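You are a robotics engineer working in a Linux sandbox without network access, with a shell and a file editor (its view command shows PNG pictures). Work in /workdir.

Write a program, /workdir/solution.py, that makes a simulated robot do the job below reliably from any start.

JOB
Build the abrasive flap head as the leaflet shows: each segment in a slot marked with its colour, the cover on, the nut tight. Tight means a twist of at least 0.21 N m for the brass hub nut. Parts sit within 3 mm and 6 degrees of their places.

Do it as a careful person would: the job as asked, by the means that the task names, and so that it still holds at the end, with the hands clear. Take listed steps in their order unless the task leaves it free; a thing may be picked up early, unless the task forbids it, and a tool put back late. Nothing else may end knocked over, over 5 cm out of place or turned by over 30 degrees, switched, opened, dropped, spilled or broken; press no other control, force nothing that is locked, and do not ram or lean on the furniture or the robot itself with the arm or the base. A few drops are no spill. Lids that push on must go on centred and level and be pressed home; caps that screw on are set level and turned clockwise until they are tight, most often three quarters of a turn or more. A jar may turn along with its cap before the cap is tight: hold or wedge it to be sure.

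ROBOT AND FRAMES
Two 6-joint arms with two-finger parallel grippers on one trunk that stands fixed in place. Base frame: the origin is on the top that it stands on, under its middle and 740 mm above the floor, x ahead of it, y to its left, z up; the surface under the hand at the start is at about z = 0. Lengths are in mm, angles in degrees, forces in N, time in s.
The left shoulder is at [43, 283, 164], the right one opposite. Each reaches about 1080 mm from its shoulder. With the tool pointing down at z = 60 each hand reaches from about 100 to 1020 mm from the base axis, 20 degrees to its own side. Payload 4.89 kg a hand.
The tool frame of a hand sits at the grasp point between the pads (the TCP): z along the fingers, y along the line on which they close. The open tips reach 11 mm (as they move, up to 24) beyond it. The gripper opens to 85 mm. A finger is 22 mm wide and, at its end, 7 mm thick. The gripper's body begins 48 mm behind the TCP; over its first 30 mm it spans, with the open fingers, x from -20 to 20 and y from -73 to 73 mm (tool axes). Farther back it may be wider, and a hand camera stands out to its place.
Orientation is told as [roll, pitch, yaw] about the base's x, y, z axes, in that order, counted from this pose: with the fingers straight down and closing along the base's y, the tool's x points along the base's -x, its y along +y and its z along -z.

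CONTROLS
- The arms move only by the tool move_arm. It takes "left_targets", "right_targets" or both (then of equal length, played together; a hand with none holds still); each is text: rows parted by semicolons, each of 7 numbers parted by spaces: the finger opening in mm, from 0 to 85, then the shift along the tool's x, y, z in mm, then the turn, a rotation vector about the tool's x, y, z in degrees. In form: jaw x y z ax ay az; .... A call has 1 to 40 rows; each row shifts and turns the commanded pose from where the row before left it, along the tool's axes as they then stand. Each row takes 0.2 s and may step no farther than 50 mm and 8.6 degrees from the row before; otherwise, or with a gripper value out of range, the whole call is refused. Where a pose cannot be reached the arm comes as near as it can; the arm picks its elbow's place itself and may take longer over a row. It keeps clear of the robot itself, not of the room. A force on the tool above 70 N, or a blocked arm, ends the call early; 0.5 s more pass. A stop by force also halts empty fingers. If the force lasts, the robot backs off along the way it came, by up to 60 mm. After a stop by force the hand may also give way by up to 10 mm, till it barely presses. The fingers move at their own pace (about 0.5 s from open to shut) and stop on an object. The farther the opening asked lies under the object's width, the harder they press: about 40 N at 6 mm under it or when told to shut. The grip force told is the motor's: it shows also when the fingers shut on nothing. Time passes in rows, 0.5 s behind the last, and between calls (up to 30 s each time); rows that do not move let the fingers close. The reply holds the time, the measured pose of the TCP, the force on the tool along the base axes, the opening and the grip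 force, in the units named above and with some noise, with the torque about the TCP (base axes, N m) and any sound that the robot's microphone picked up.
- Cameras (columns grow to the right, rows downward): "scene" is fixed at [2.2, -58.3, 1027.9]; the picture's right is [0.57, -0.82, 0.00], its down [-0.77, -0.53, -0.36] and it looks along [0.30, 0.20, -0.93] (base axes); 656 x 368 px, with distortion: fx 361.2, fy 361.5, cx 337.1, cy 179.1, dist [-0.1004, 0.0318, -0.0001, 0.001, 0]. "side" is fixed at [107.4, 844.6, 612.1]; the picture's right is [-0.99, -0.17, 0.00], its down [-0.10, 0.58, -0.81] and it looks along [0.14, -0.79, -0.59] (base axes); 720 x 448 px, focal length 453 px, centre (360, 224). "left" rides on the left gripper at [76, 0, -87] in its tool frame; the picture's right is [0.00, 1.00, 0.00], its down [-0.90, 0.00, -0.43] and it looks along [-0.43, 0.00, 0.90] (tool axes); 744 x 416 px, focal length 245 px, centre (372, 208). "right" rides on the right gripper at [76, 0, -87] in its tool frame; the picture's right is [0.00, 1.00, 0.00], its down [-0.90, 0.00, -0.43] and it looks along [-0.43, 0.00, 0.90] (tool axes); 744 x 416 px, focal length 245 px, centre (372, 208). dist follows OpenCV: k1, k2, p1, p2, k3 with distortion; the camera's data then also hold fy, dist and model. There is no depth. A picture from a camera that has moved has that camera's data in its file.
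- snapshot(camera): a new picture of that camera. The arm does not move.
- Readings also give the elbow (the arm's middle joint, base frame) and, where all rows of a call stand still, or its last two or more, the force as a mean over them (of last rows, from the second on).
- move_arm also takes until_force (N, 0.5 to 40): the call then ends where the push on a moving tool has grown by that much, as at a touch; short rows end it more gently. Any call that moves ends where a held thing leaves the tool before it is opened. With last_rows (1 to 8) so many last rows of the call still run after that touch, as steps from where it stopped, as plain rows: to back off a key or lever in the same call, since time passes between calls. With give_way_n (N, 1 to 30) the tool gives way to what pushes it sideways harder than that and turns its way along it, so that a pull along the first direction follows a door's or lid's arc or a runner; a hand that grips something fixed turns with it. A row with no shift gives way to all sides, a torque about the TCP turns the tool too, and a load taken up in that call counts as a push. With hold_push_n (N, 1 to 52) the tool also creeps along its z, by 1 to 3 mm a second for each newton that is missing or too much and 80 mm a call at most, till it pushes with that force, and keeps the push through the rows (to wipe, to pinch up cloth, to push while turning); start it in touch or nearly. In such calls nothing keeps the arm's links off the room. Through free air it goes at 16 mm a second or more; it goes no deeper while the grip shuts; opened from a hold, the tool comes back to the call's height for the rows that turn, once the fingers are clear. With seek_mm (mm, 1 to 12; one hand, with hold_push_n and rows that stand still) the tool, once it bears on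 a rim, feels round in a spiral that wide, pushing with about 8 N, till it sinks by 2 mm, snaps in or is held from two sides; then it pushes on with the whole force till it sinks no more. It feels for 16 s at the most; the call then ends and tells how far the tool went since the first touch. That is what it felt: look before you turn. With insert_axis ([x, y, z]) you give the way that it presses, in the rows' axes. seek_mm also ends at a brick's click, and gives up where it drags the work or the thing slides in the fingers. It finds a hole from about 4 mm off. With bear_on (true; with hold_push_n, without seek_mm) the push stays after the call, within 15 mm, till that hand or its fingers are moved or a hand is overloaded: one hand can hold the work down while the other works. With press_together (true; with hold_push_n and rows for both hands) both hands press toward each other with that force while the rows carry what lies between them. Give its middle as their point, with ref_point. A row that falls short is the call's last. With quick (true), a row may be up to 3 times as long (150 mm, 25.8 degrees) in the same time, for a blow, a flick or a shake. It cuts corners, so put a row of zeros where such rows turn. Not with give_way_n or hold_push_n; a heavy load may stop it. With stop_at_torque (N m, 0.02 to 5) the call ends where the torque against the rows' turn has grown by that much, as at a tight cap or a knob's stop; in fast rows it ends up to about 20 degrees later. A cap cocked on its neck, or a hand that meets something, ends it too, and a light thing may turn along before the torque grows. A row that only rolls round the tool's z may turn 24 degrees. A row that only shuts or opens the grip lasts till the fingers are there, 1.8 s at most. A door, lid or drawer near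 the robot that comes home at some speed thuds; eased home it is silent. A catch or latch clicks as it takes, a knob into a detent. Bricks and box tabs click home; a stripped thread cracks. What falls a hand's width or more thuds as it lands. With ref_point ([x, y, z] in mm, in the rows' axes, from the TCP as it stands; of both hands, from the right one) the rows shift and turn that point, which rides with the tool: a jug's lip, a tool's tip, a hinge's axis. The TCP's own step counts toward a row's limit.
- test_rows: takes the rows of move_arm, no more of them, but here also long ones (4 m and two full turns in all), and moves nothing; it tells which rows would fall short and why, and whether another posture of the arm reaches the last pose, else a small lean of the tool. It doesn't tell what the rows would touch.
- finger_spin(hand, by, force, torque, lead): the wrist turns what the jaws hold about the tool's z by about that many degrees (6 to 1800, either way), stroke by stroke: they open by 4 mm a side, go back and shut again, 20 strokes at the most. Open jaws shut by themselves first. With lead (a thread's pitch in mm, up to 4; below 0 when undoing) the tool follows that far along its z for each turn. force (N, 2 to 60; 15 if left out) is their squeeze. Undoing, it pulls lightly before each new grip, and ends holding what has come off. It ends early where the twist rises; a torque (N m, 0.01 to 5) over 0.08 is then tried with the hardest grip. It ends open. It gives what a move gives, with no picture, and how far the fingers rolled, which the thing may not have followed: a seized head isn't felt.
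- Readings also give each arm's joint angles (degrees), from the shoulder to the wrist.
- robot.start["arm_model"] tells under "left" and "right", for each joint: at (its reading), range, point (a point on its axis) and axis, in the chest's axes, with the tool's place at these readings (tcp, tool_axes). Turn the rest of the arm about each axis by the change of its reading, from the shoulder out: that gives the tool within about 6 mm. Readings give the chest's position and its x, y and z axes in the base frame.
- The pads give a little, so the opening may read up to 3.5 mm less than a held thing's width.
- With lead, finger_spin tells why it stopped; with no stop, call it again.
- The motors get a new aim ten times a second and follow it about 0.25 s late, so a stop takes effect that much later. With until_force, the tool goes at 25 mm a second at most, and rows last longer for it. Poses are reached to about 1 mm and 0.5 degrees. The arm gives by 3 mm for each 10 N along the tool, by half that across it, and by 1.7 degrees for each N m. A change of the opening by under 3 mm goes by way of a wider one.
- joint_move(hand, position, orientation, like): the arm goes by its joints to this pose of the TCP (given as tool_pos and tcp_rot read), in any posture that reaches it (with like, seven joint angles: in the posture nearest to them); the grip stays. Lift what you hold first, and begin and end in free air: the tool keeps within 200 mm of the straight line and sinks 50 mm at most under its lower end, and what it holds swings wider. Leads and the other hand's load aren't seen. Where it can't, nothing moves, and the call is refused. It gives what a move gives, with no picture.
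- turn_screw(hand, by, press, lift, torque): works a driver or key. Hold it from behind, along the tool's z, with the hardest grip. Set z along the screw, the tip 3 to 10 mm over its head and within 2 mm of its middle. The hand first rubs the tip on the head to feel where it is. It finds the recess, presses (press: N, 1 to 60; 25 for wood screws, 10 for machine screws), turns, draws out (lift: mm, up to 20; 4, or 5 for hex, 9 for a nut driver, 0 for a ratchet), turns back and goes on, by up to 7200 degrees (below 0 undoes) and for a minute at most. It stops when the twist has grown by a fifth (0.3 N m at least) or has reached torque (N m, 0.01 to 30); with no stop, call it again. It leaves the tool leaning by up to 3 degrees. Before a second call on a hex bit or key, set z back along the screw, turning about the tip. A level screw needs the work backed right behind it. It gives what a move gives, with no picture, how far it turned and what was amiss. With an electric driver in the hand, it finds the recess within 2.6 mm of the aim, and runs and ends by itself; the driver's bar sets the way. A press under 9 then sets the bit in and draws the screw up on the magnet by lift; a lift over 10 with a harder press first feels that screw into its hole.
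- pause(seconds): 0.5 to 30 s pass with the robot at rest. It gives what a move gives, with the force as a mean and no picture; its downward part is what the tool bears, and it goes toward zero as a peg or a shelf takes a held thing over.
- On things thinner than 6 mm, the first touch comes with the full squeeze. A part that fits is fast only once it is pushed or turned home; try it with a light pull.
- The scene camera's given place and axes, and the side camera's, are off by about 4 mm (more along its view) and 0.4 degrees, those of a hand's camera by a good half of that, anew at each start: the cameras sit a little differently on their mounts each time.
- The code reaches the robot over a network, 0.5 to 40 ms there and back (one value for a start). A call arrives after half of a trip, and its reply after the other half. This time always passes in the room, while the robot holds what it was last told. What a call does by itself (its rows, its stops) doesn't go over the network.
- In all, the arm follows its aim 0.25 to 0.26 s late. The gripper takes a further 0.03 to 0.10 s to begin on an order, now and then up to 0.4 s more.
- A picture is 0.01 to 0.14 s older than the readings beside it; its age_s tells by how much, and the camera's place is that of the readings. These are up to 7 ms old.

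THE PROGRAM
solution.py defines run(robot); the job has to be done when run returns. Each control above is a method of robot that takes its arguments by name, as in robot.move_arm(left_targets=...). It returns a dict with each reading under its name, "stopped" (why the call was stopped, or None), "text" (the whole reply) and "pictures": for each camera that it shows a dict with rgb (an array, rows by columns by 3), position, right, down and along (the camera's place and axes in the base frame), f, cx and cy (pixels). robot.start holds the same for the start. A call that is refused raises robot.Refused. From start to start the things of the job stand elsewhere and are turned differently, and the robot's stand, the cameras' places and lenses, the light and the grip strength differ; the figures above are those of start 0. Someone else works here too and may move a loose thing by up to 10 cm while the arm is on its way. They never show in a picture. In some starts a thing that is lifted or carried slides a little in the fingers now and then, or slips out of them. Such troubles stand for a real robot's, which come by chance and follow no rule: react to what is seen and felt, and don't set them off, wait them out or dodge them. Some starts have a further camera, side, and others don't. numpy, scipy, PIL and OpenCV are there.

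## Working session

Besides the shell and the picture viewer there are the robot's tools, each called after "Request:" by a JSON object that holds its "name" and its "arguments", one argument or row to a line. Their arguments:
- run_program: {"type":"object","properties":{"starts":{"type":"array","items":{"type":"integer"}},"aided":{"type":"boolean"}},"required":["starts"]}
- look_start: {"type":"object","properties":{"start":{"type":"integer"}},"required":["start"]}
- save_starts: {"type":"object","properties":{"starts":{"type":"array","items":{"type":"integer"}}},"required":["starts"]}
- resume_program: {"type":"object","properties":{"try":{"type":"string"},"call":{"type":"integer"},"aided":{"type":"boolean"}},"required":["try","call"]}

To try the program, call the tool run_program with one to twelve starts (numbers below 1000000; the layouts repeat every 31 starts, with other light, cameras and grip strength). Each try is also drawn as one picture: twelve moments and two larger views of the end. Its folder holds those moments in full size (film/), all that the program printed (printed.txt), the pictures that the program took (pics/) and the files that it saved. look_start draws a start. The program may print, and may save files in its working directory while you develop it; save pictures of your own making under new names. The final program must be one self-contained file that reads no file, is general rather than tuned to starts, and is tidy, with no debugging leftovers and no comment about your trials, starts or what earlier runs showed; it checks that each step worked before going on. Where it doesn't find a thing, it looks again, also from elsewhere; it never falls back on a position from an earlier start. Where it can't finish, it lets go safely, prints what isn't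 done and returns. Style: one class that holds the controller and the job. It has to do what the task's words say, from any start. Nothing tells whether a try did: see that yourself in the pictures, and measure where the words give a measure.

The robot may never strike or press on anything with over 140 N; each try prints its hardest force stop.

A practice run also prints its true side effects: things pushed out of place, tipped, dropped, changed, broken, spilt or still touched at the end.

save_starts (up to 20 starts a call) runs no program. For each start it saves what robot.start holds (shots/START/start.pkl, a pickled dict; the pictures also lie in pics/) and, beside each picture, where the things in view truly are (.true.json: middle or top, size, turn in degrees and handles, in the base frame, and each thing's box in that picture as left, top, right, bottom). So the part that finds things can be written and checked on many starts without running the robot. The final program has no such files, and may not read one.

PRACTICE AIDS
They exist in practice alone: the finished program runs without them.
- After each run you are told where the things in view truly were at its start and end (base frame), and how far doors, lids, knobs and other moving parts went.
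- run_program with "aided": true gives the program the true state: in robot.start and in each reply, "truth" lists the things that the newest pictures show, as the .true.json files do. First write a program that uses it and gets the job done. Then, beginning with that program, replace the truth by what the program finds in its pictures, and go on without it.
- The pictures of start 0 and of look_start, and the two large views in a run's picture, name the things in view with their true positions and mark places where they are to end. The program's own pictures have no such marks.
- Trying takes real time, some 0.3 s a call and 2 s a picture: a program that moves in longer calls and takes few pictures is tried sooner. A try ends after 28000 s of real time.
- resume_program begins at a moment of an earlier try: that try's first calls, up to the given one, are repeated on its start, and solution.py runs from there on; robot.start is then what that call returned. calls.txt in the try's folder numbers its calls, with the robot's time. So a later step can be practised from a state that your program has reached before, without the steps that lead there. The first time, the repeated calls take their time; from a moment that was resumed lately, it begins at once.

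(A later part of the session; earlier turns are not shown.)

View /workdir/v_x.png

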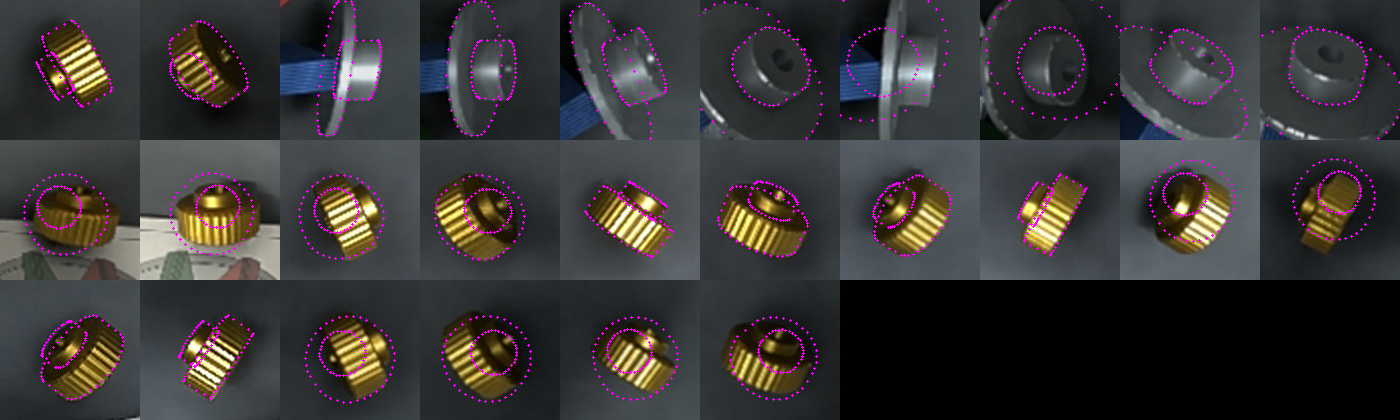

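```bash
cd /workdir && cat build.sh && wc -l src/*.py
```

```text
#!/bin/bash
# ./build.sh -> final ; ./build.sh dev/x.py -> with dev tail
cd /workdir; cat src/[a-y]_*.py > solution.py; if [ -n "$1" ]; then cat "$@" >> solution.py; else cat src/z_*.py >> solution.py; fi; python3 -m py_compile solution.py
  117 src/a_head.py
  403 src/b_vision.py
   34 src/c_init.py
  194 src/d_kin.py
   90 src/e_move.py
  125 src/f_see.py
  217 src/g_find.py
  235 src/h_hold.py
  296 src/i_job.py
    4 src/z_run.py
 1715 total
```

```bash
cd /workdir && cat src/a_head.py src/b_vision.py
```

```text
"""Builds the abrasive flap head: red, green and blue segments, then the cover, then the nut.

Lengths are in mm, angles in degrees, poses are 4 x 4 matrices in the base frame.
A segment's frame sits in the middle of its flaps: x runs from the bead to the flaps' tips,
y through their thickness, z from the chamfered end of the bead to its square end.
The frames of the hub, the cover and the nut sit in the middle of their undersides.
"""
from itertools import product
from types import SimpleNamespace as Record

import cv2
import numpy as np
from scipy.ndimage import gaussian_filter1d
from scipy.sparse.csgraph import dijkstra
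from scipy.spatial.transform import Rotation

# The robot.
UP = np.array([0.0, 0.0, 1.0])
TOOL_DOWN = np.diag([-1.0, 1.0, -1.0, 1.0])
SIDE = {"left": -1, "right": 1}
OTHER = {"left": "right", "right": "left"}
UPPER_ARM, FOREARM, WRIST_OFFSET, WRIST_LINK, TOOL_LENGTH = 425.0, 392.0, 134.0, 100.0, 242.0
TABLE = np.array([(-110.0, -660.0), (640.0, 660.0)])  # two corners of the area in which things are sought
TRAVEL_HEIGHT = 92.0  # whatever stands on the table is lower, but for the leaflet and the nut on its stud

# The parts.
COLOURS = ("red", "green", "blue")  # in the leaflet's order, and that of the marks round the hub
SLOTS = 9
PLATE_TOP, HUB_TOP, STUD_TOP = 10.0, 50.0, 80.0
SLOT_RADIUS = 22.5
HALF_FLAP = np.array([15.9, 6.0, 19.5])
BEAD_X = -31.0
COVER_HEIGHT, NUT_HEIGHT, NUT_WIDTH, THREAD_PITCH = 16.0, 18.0, 32.0, 1.25
NUT_SEAT = HUB_TOP + COVER_HEIGHT
LEAFLET_WIDTH, LEAFLET_HEIGHT, LEAFLET_LEAN = 420.0, 297.0, 27.0


def unit(v):
    return v / np.maximum(np.linalg.norm(v, axis=-1, keepdims=True), 1e-9)


def dot(a, b):
    return (a * b).sum(-1)


def shift(x=0.0, y=0.0, z=0.0):
    pose = np.eye(4)
    pose[:3, 3] = x, y, z
    return pose


def turn(x=0.0, y=0.0, z=0.0):
    """The pose of a rotation vector."""
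    pose = np.eye(4)
    pose[:3, :3] = cv2.Rodrigues(np.radians([x, y, z], dtype=float))[0]
    return pose


def turn_between(a, b):
    """The rotation vector from pose a to pose b, in the axes of a."""
    return Rotation.from_matrix(a[:3, :3].T @ b[:3, :3]).as_rotvec(degrees=True)


def relative(a, b):
    """Pose b in the frame of pose a."""
    return np.linalg.solve(a, b)


def place(pose, points):
    return np.asarray(points, float) @ pose[:3, :3].T + pose[:3, 3]


def distance(a, b):
    return float(np.linalg.norm(a[:3, 3] - b[:3, 3]))


def heading(pose):
    return float(np.degrees(np.arctan2(pose[1, 0], pose[0, 0])))


def tilt(axis):
    """The angle between a unit vector and the vertical."""
    return float(np.degrees(np.arccos(np.clip(axis[2], -1, 1))))


def raised(pose, height):
    return shift(z=height) @ pose


def straight(a, b, step=45.0, angle=8.0):
    """Evenly spaced poses from a (left out) to b."""
    rotation = turn_between(a, b)
    count = max(1, int(np.ceil(distance(a, b) / step)), int(np.ceil(np.linalg.norm(rotation) / angle)))
    return [shift(*(b[:3, 3] - a[:3, 3]) * t) @ a @ turn(*rotation * t) for t in np.arange(1, count + 1) / count]


def tip_reach(jaw):
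    """How far the fingertips reach beyond the TCP at this opening."""
    return float(np.interp(jaw, [0, 12, 30, 50, 65, 85], [24.0, 24.4, 23.5, 21.1, 17.7, 11.0]))


def box_distance(points, pose, half):
    excess = np.abs((points - pose[:3, 3]) @ pose[:3, :3]) - half
    return np.linalg.norm(np.maximum(excess, 0), axis=-1) + np.minimum(excess.max(-1), 0)


def cylinder_distance(points, pose, radius, height):
    local = (points - pose[:3, 3]) @ pose[:3, :3]
    out = np.hypot(local[..., 0], local[..., 1]) - radius
    over = np.abs(local[..., 2] - height / 2) - height / 2
    return np.hypot(np.maximum(out, 0), np.maximum(over, 0)) + np.minimum(np.maximum(out, over), 0)


def capsule_distance(points, a, b, radius):
    along = np.clip(dot(points - a, b - a) / dot(b - a, b - a), 0, 1)
    return np.linalg.norm(points - a - along[..., None] * (b - a), axis=-1) - radius

def prism(corners, low, high):
    """A convex body: its corners counter-clockwise, first below and then above."""
    return np.array([(x, y, z) for z in (low, high) for x, y in corners])


def box(half, x=0.0, z=0.0):
    return prism([(-1, 1), (-1, -1), (1, -1), (1, 1)], -1.0, 1.0) * half + (x, 0, z)


def ring(radius, height, count):
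    angles = np.linspace(0, 2 * np.pi, count, endpoint=False)
    return np.column_stack([radius * np.cos(angles), radius * np.sin(angles), np.full(count, height)])


def cylinder(radius, low, high, x=0.0, count=36):
    return prism(ring(radius / np.cos(np.pi / count), 0, count)[:, :2] + (x, 0), low, high)


def slot_frame(slot):
    return turn(z=360 / SLOTS * slot)


def seat(slot):
    """Where a segment belongs, in the hub's frame."""
    return slot_frame(slot) @ shift(SLOT_RADIUS - BEAD_X, 0, PLATE_TOP + HALF_FLAP[2])


def colour_of(slot):
    return COLOURS[slot % len(COLOURS)]


MAST_PLATE = shift(-26, 0, 94), (99, 28, 10)

# The looks of the parts: convex bodies, each with the layer of a view in which it stands out.
FLAP = prism([(-15.9, 6), (-15.9, -6), (14.9, -6), (15.9, -2), (15.9, 2), (14.9, 6)], -19.5, 19.5)
FLAP_TOP = prism(FLAP[:6, :2], 19.5, 19.5)
HOLDER = [box((2, 5, 19.5), x=-17.9), box((4, 1.5, 19.5), x=-24), cylinder(3.2, -19.5, 19.5, BEAD_X, 16)]
LOOKS = {colour: [(colour, FLAP)] for colour in COLOURS}
HOLE = cylinder(4.4, 0, 0, count=12)
LOOKS["cover"] = [("light", cylinder(28.8, 4, 4)), ("dark", HOLE + COVER_HEIGHT * UP)]
LOOKS["nut"] = [("nut", cylinder(15.4, NUT_HEIGHT, NUT_HEIGHT)), ("dark", HOLE + NUT_HEIGHT * UP)]
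TUMBLED_LOOKS = {"cover": [("ratio", cylinder(28.8, 0, 4)), LOOKS["cover"][1], ("dark", HOLE[::-1])],
                 "nut": [("brass", cylinder(15.7, 6.5, NUT_HEIGHT)), LOOKS["nut"][1], ("dark", HOLE[::-1])]}
NECKS = {"cover": cylinder(12.5, 4, COVER_HEIGHT), "nut": cylinder(8.5, 0, 6.5)}
RESTING_TILTS = {"cover": (0, 144, 180), "nut": (0, 41, 90, 180)}
HUES = {"red": (-15, 13, 0.42), "green": (100, 140, 0.3), "blue": (208, 235, 0.40),  # from, to, least saturation
        "wood": (16, 36, 0.24), "nut": (34, 62, 0.45)}
CONTRAST = {"red": 8, "green": 8, "blue": 8, "light": 20, "ratio": 10, "nut": 14}  # what counts as a clear step in a layer
ON_TABLE = np.array([10, 10, 0.01, 0.01, 0.01, 10])  # how far a fit may shift and turn a thing, along its own axes
FREE = np.full(6, 10.0)
WIDE = (6, 6, 4, 4, 3, 2, 1.5)  # how far, in pixels, the rounds of a fit from a rough guess seek their edges

# Gripping the round parts: the height of the grip, their width there, and how low the fingertips may go.
ROUND_GRIPS = {"cover": (13.0, 25.0, 6.0), "nut": (9.0, NUT_WIDTH, 2.0)}
OVERTURNED_GRIPS = {"cover": (2.0, 58.0, 1.5), "nut": (12.0, NUT_WIDTH, 1.5)}
# Putting on: how far above its place a part meets the rim of its fit, and below which height it has gone in.
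ENTRIES = {colour: (HUB_TOP - PLATE_TOP, 28.0) for colour in COLOURS}
ENTRIES.update(cover=(STUD_TOP - HUB_TOP, 20.0), nut=(STUD_TOP - NUT_SEAT, 10.0))
NUT_GRIP_HEIGHT = 26.0  # of the TCP above the nut's underside
SNUG_TORQUE = 0.13  # N m, at which the nut is felt to bear on the cover
FIRM_TORQUES = (0.38, 0.38, 0.38, 0.32, 0.28, 0.28)  # for stroke after stroke; well over the 0.21 N m of the job
MOST_GOES = 20  # at one step
NO_LOAD = np.zeros((0, 4))
LOAD_SPHERES = {colour: np.array(list(product((-27, -9, 9), [0], (-12, 0, 12), [9.0]))) for colour in COLOURS}
LOAD_SPHERES.update(cover=np.insert(ring(24, 4, 12), 3, 6, axis=1), nut=np.insert(ring(8, 9, 6), 3, 10, axis=1))


def gap(kind, pose, solids):
    """How far a part in this pose is from the nearest of the solids."""
    spheres = LOAD_SPHERES[kind]
    return min((function(place(pose, spheres[:, :3]), *shape) - spheres[:, 3]).min() for function, *shape in solids)


def resting(kind, pose):
    """The pose of the cover or the nut, shifted to the height at which it touches the table."""
    return raised(pose, -place(pose, np.vstack([TUMBLED_LOOKS[kind][0][1], NECKS[kind]]))[:, 2].min())


def project(view, points):
    local = (np.asarray(points, float) - view.camera[:3, 3]) @ view.camera[:3, :3]
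    return local[..., :2] / np.maximum(local[..., 2:], 5) * view.focal + view.centre


def back_project(view, pixels, height):
    """Where the rays through the pixels meet a level plane."""
    rays = np.insert((pixels - view.centre) / view.focal, 2, 1, axis=-1) @ view.camera[:3, :3].T
    return view.camera[:3, 3] + rays * (height - view.camera[2, 3]) / np.minimum(rays[..., 2:], -1e-3)


def sample(image, pixels, outside=0.0, method=cv2.INTER_LINEAR):
    if not pixels.size:
        return np.zeros(pixels.shape[:-1])
    grid = np.float32(pixels).reshape(-1, pixels.shape[-2], 2)
    return cv2.remap(image, grid, None, method, borderValue=outside).reshape(pixels.shape[:-1])


def paint(view, bodies, canvas=None, value=1):
    """Draws the silhouettes of convex bodies."""
    canvas = np.zeros(view.size, np.uint8) if canvas is None else canvas
    for body in bodies:
        depths = (body - view.camera[:3, 3]) @ view.camera[:3, 2] - 20
        ahead = depths > 0
        if ahead.any():
            share = depths[ahead, None] / (depths[ahead, None] - depths[~ahead])
            cut = body[ahead, None] + share[..., None] * (body[~ahead] - body[ahead, None])
            pixels = project(view, np.vstack([body[ahead], cut.reshape(-1, 3)]))
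            cv2.fillConvexPoly(canvas, cv2.convexHull(np.int32(pixels * 16)), value, shift=4)
    return canvas


def unhidden(view, pixels):
    return sample(view.hidden, pixels, 1.0, cv2.INTER_NEAREST) == 0


def masked(view, hidden):
    """The view with another mask of what it does not show."""
    return Record(**{**vars(view), "hidden": hidden})


def develop(view, rgb):
    """Adds a white-balanced picture to a view, as layers for finding edges and as masks of the colours."""
    red, green, blue = cv2.split(rgb)
    light, yellow = (red + green + blue) / 3, np.maximum(np.minimum(red, green) - blue, 0)
    view.layers = {"red": red - light, "green": green - light, "blue": blue - light, "light": light / 3, "dark": -light / 3,
                   "wood": yellow, "nut": (yellow + np.maximum(light - 110, 0)) / 2,
                   "brass": np.minimum(20 * yellow / (light + 6), 12), "ratio": 40 * np.log(light + 10)}
    hue, saturation, value = cv2.split(cv2.cvtColor(cv2.GaussianBlur(rgb, (0, 0), 0.7), cv2.COLOR_RGB2HSV))
    view.masks = {kind: np.uint8(((hue - low) % 360 < high - low) & (saturation > least) & (saturation * value > 7))
                  for kind, (low, high, least) in HUES.items()}


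def outline(view, bodies, first_side=True):
    """Points round the faces of prisms that a view shows, with their outward normals in the picture and their weights.

    A flat prism shows from above only. The first side can be left out: on the flaps it is covered by their black holder.
    """
    edges = []
    for body in bodies:
        low, high = np.split(body, 2)
        next_low, next_high = np.roll(low, -1, axis=0), np.roll(high, -1, axis=0)
        up, eye = np.cross(low[1] - low[0], low[2] - low[1]), view.camera[:3, 3]
        top, bottom = up @ (eye - high[0]) > 0, up @ (eye - low[0]) < 0 < up @ (high[0] - low[0])
        sides = dot(np.cross(next_low - low, up), eye - low) > 0
        sides[0] &= first_side
        for a, b, left, right in ((high, next_high, top, sides), (low, next_low, sides, bottom), (high, low, sides, np.roll(sides, 1))):
            edges += [np.stack([a, b], 1)[left & ~right], np.stack([b, a], 1)[right & ~left]]
    edges = np.concatenate(edges)
    runs = np.diff(project(view, edges), axis=1)[:, 0]
    lengths = np.hypot(*runs.T)
    counts = np.clip(lengths // 4, 1, 24).astype(int)
    edge = np.repeat(np.arange(len(edges)), counts)
    along = ((np.arange(len(edge)) - (counts.cumsum() - counts)[edge] + 0.75) / (counts[edge] + 0.5))[:, None]
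    return (1 - along) * edges[edge, 0] + along * edges[edge, 1], unit(runs[edge, ::-1] * (-1, 1)), np.minimum(lengths[edge] / 4, 1)


def find_edges(layer, pixels, normals, reach):
    """How far along each normal the layer falls most steeply, and how steeply (0 where it has no edge)."""
    steps = np.arange(-reach - 2, reach + 2.1, 0.5)
    profiles = sample(layer, pixels[:, None] + steps[:, None] * normals[:, None], method=cv2.INTER_CUBIC)
    slopes = -2 * gaussian_filter1d(profiles, 1.5, order=1, mode="nearest")
    peak = slopes[:, 4:-4].argmax(1) + 4
    before, top, after = (slopes[np.arange(len(peak)), peak + k] for k in (-1, 0, 1))
    offsets = steps[peak] + np.clip((after - before) / np.maximum(4 * (2 * top - before - after), 1e-6), -0.5, 0.5)
    return offsets, np.where((top >= before) & (top >= after), np.maximum(top, 0), 0)


def levers(frame, points, gradients):
    """How quantities with these gradients at the points change as the points shift and turn with a frame."""
    return np.hstack([gradients @ frame[:3, :3], np.radians(np.cross(points - frame[:3, 3], gradients)) @ frame[:3, :3]])


def fit(views, pose, looks, freedom, reaches=(4, 3, 2, 1.5, 1.5), camera_freedom=(1e-3,) * 6):
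    """Moves a model till its outlines lie on the edges in the views. Gives the pose and the share of outline that fits.

    With camera_freedom, the cameras of the views move too, all alike on their mount.
    """
    layers = sorted({layer for layer, _ in looks})
    groups = list(product(views, layers))  # each has an unknown of its own: how much the blur widens its shapes
    stiffness = (0.5 / np.concatenate([freedom, camera_freedom, np.full(len(groups), 0.2)])) ** 2
    moved, share = np.zeros(len(stiffness)), 0.0
    for reach in reaches:
        table = []
        for group, (view, layer) in enumerate(groups):
            points, normals, weights = outline(view, [place(pose, body) for name, body in looks if name == layer], layer not in COLOURS)
            pixels = project(view, points)
            offsets, slopes = find_edges(view.layers[layer], pixels, normals, reach)
            depths = np.maximum((points - view.camera[:3, 3]) @ view.camera[:3, 2], 5)
            gradients = np.column_stack([normals * view.focal, -dot(normals, pixels - view.centre)])
            gradients = gradients @ view.camera[:3, :3].T / depths[:, None]
            rows = np.hstack([levers(pose, points, gradients), -levers(view.camera, points, gradients),
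                              np.eye(len(groups))[[group] * len(points)]])
            table.append((rows, offsets, weights * unhidden(view, pixels), slopes ** 4 / (slopes ** 4 + 1.5)))
        rows, offsets, weights, trust = (np.concatenate(column) for column in zip(*table))
        step = np.zeros(len(moved))
        for scale in reach * np.array([1, 0.5, 0.3, 0.25]):
            weighted = rows.T * (weights * trust / (1 + ((offsets - rows @ step) / scale) ** 2))
            step = np.linalg.solve(weighted @ rows + np.diag(stiffness), weighted @ offsets - stiffness * moved)
        moved[:12] += step[:12]
        pose = pose @ shift(*step[:3]) @ turn(*step[3:6])
        for view in views:
            view.camera = view.camera @ shift(*step[6:9]) @ turn(*step[9:12])
        share = (weights * trust)[np.abs(offsets - rows @ step) < 0.8].sum() / (weights.sum() + 1)
    return pose, float(share)


def overhead(view, image, corner, shape, cell, height, outside=np.nan):
    """An image of a view laid on a level grid, with rows along x and columns along y."""
    points = np.dstack([*(np.indices(shape) * cell + np.reshape(corner, (2, 1, 1))), np.full(shape, height)])
    pixels = project(view, points)
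    return np.where(unhidden(view, pixels), sample(image, pixels), outside)


def search(views, pattern, headings, cell):
    """Slides a pattern over the table. Gives the pose where it matches best, and how well (1 at the most).

    The pattern lists (layer, point, other point) where the layer is to be higher at the point than at the other.
    """
    rim = int(max(np.hypot(*point[:2]) for _, *pair in pattern for point in pair) / cell) + 2
    size = np.int32((TABLE[1] - TABLE[0]) / cell)
    planes = {(layer, round(point[2])) for layer, *pair in pattern for point in pair}
    maps = {(layer, z): np.float32([overhead(view, view.layers[layer], TABLE[0] - rim * cell, size + 2 * rim, cell, z)
                                    for view in views]) for layer, z in planes}
    best = (None, -1.0)
    for angle in headings:
        rotation = turn(z=angle)

        def window(layer, point):
            row, column = np.int32(np.round(place(rotation, point)[:2] / cell)) + rim
            return maps[layer, round(point[2])][:, row:row + size[0], column:column + size[1]]

        total, count = np.zeros(size, np.float32), np.zeros(size, np.float32)
        for layer, high, low in pattern:
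            contrast = np.clip((window(layer, high) - window(layer, low)) / CONTRAST[layer], -1, 1)
            total += np.nansum(contrast, axis=0)
            count += np.isfinite(contrast).sum(0)
        scores = total / np.maximum(count, 0.8 * len(pattern))
        if scores.max() > best[1]:
            spot = TABLE[0] + cell * np.array(np.unravel_index(cv2.blur(scores, (3, 3)).argmax(), scores.shape))
            best = shift(*spot) @ rotation, float(scores.max())
    return best


def patches(view, kind, clutter):
    """Roughly where on the table the view shows patches of a kind's colour that have the size of a part."""
    mask = cv2.morphologyEx(view.masks[kind] & ~view.hidden & ~clutter, cv2.MORPH_CLOSE, np.ones((3, 3), np.uint8))
    stats, middles = cv2.connectedComponentsWithStats(mask)[2:]
    spots = back_project(view, middles[1:], 18)
    areas = stats[1:, cv2.CC_STAT_AREA] * ((spots - view.camera[:3, 3]) @ view.camera[:3, 2] / view.focal) ** 2
    on_table = (spots[:, :2] == np.clip(spots[:, :2], *TABLE)).all(1)
    return [spots[i] for i in np.argsort(-areas) if on_table[i] and 150 < areas[i] < 6000]


def round_spots(view, kind, floor, least):
    """Where, if anywhere, the view shows the disc of the cover or the nut as it lies at the height of floor."""
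    layer, radius, height = {"cover": ("ratio", 29, 4), "nut": ("nut", 15.5, NUT_HEIGHT)}[kind]
    pattern = [(layer, *pair) for pair in zip(ring(radius - 5, floor + height, 16), ring(radius + 6, floor + height, 16))]
    pose, score = search([view], pattern, [0], 3)
    return [raised(pose, floor)[:3, 3]] if score > least else []


def is_same(part, kind, spot):
    """Whether a thing of this kind that is seen at this spot is the known part."""
    return part.kind == kind and np.hypot(*(part.pose[:2, 3] - spot[:2])) < (22 if part.measured else 34)


def overlap(views, colour, pose):
    """How well the coloured silhouette of a segment agrees with what the views show in and round it, from 0 to 1."""
    shares = []
    for view in views:
        middle = np.int32(np.clip(project(view, pose[:3, 3]), 0, view.size[::-1]))
        half = int(40 * view.focal / distance(view.camera, pose)) + 1
        window = tuple(slice(max(0, at - half), at + half) for at in middle[::-1])
        model = paint(view, [place(pose, FLAP)])
        near = cv2.dilate(model[window], np.ones((half // 2 | 1,) * 2, np.uint8)) & ~view.hidden[window]
        if relative(pose, view.camera)[0, 3] < -HALF_FLAP[0]:
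            paint(view, [place(pose, body) for body in HOLDER], model, 0)
        model, mask = model[window] & near, view.masks[colour][window] & near
        shares.append((model & mask).sum() / max((model | mask).sum(), 1))
    return float(np.mean(shares))


def edge_strength(view, points, normals, reach=1.0):
    """How clear an edge in brightness lies at each point, from 0 to 1."""
    pixels = project(view, points)
    slopes = np.maximum(*(find_edges(view.layers["ratio"], pixels, side * normals, reach)[1] for side in (-1, 1)))
    return slopes / (slopes + 2) * unhidden(view, pixels)


def holder_evidence(views, colour, pose):
    """How clearly the views show the black holder of a segment in this pose."""
    total = 100 * overlap(views, colour, pose)
    for view in views:
        points, normals, weights = outline(view, [place(pose, body) for body in HOLDER])
        pixels, square = project(view, points), np.ones((5, 5), np.uint8)
        flaps = cv2.dilate(paint(view, [place(pose, FLAP)], view.masks[colour].copy()), square)
        inner = cv2.erode(paint(view, [place(pose, body) for body in HOLDER]), square)
        tinted = np.maximum.reduce(list(view.masks.values()))
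        evidence = np.where(sample(inner, pixels), (sample(view.layers["light"], pixels) < 8) / 2 - sample(tinted, pixels),
                            edge_strength(view, points, normals) - 0.25)
        total += (weights * (sample(flaps, pixels) == 0) * unhidden(view, pixels)) @ evidence
    return total


def refit_segment(views, colour, pose, propped):
    """Fits a segment anew: flat on the table, unless something may prop it up and the views speak for that."""
    pose, share = fit(views, pose, LOOKS[colour], FREE)
    axis = np.abs(pose[2, :3]).argmax()
    up = pose[:3, axis] * np.sign(pose[2, axis])
    if propped and (tilt(up) > 8 or abs(pose[2, 3] - HALF_FLAP[axis]) > 5):
        return pose
    flat = shift(*pose[:2, 3], HALF_FLAP[axis]) @ turn(*unit(np.cross(up, UP)) * tilt(up)) @ shift(*-pose[:3, 3]) @ pose
    flat, flat_share = fit(views, flat, LOOKS[colour], sliding(flat), (3, 2, 1.5, 1.5) if propped else WIDE)
    return flat if flat_share > share - (0.15 if propped else 0.35) or propped and tilt(up) < 3.5 else pose


def sliding(pose):
    """The freedom of a thing that stays level."""
    vertical = np.abs(pose[2, :3]) == np.abs(pose[2, :3]).max()
    return np.where([*~vertical, *vertical], 10, 0.001)


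def chamfer_evidence(view, pose):
    """Positive where a view of a lying segment shows the bead's chamfer at the end that the pose has it."""
    arc = ring(3.2, 0, 72)
    arc = arc[unit(arc) @ unit(relative(pose, view.camera)[:3, 3] - (BEAD_X, 0, 0)) > 0.35] + (BEAD_X, 0, 0)
    steps = []
    for end in (-1, 1):
        inner, outer = (sample(view.layers["ratio"], project(view, place(pose, arc + end * z * UP))) for z in (17.3, 18.6))
        steps.append(np.abs(gaussian_filter1d(outer - inner, 1.5)).mean())
    return float(np.log(steps[0] / steps[1]))


def find_segment(views, colour, spots, solids):
    """The pose of the segment that the views show toward these spots, one for each, and how well it fits (1 at best)."""
    across = [np.eye(3) - np.outer(*[unit(spot - view.camera[:3, 3])] * 2) for view, spot in zip(views, spots)]
    crossing = np.linalg.solve(sum(across) + 1e-6 * np.eye(3), sum(map(np.dot, across, spots)))
    starts = [(shift(), 19.5), (shift(), 30), (turn(x=90), 8), (turn(x=45), 18), (turn(x=-45), 18), (turn(y=90), 16)]
    if crossing[2] > 30:
        starts += [(attitude, crossing[2]) for attitude, _ in starts[1:]]
    trials = []
    for attitude, height in starts:
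        middle = np.linalg.solve(sum(across) + np.outer(UP, UP), sum(map(np.dot, across, spots)) + UP * height)
        pose = max((shift(*middle) @ turn(z=angle) @ attitude for angle in range(0, 360, 12)),
                   key=lambda option: overlap(views, colour, option))
        for option in (pose, pose @ turn(z=180)):
            option, share = fit(views, option, LOOKS[colour], 2 * FREE, WIDE)
            trials.append(((share + 2 * overlap(views, colour, option)) / 3, option))
    quality, pose = max(trials, key=lambda trial: trial[0])
    pose = pose if pose[2, 2] > 0 else pose @ turn(x=180)
    options = [refit_segment(views, colour, option, gap(colour, option, solids) < 8) for option in (pose, pose @ turn(z=180))]
    return max(options, key=lambda option: holder_evidence(views, colour, option)), quality


def contrast(view, layer, bodies, offsets):
    """How much of the bodies' outline stands out in a layer, for each offset of the bodies."""
    middle = offsets.mean(0)
    points, normals, weights = outline(view, [body + middle for body in bodies])
    pixels = project(view, points + offsets[:, None] - middle)
    inside, outside = (sample(view.layers[layer], pixels + side * normals) for side in (-2.5, 2.5))
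    return np.tanh((inside - outside) / 6) * unhidden(view, pixels) @ weights / weights.sum()


def find_tumbled(views, kind, spot, tilts, propped):
    """The pose of a cover or nut near a spot, and the share of its outline that fits.

    It rests on the table with one of the tilts, or, if it is propped, it may lie higher and anyhow.
    """
    layer, body = TUMBLED_LOOKS[kind][0]
    offsets = np.array(list(product(range(-27, 28, 3), range(-27, 28, 3), range(0, 66, 5) if propped else [0])))

    def standing_out(pose, shifts):
        return sum(contrast(view, layer, [place(pose, body), place(pose, NECKS[kind])], shifts) for view in views)

    guesses, trials = [], []
    for lean in tilts:
        attitude = resting(kind, turn(y=lean) @ shift(z=-9))
        for azimuth in range(0, 360, 30 if lean % 180 else 360):
            frame = shift(*spot[:2]) @ turn(z=azimuth)
            scores = standing_out(frame @ attitude, offsets)
            guesses.append((scores.max() + (lean % 180 == 0), shift(*offsets[scores.argmax()]) @ frame, attitude))
    for _, frame, attitude in sorted(guesses, key=lambda guess: -guess[0])[:12]:
        looks = [(name, place(attitude, shape)) for name, shape in TUMBLED_LOOKS[kind]]
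        frame, share = fit(views, frame, looks, FREE if propped else ON_TABLE, WIDE[2:])
        trials.append((frame @ attitude, share))
    return max(trials, key=lambda trial: trial[1] + standing_out(trial[0], np.zeros((1, 3)))[0])


def find_round_part(views, kind, spot, solids):
    """The pose of the cover or nut near a spot, and how well it fits, on the scale of find_segment."""
    pose, share = fit(views, shift(*spot[:2]), LOOKS[kind], ON_TABLE, WIDE)
    if share > 0.85:
        return pose, share
    pose, share = find_tumbled(views, kind, spot, RESTING_TILTS[kind], False)
    if gap(kind, pose, solids) < 8:
        propped, propped_share = find_tumbled(views, kind, spot, (0, 20, 40, 65, 90, 115, 140, 160, 180), True)
        if propped_share > share + 0.15 and propped[2, 3] > resting(kind, propped)[2, 3] - 3:
            return propped, propped_share + 0.28
    if tilt(pose[:3, 2]) < 1:
        pose, level_share = fit(views, pose, LOOKS[kind], ON_TABLE)
        share = max(share, level_share - 0.13)
    return pose, share + 0.28
```

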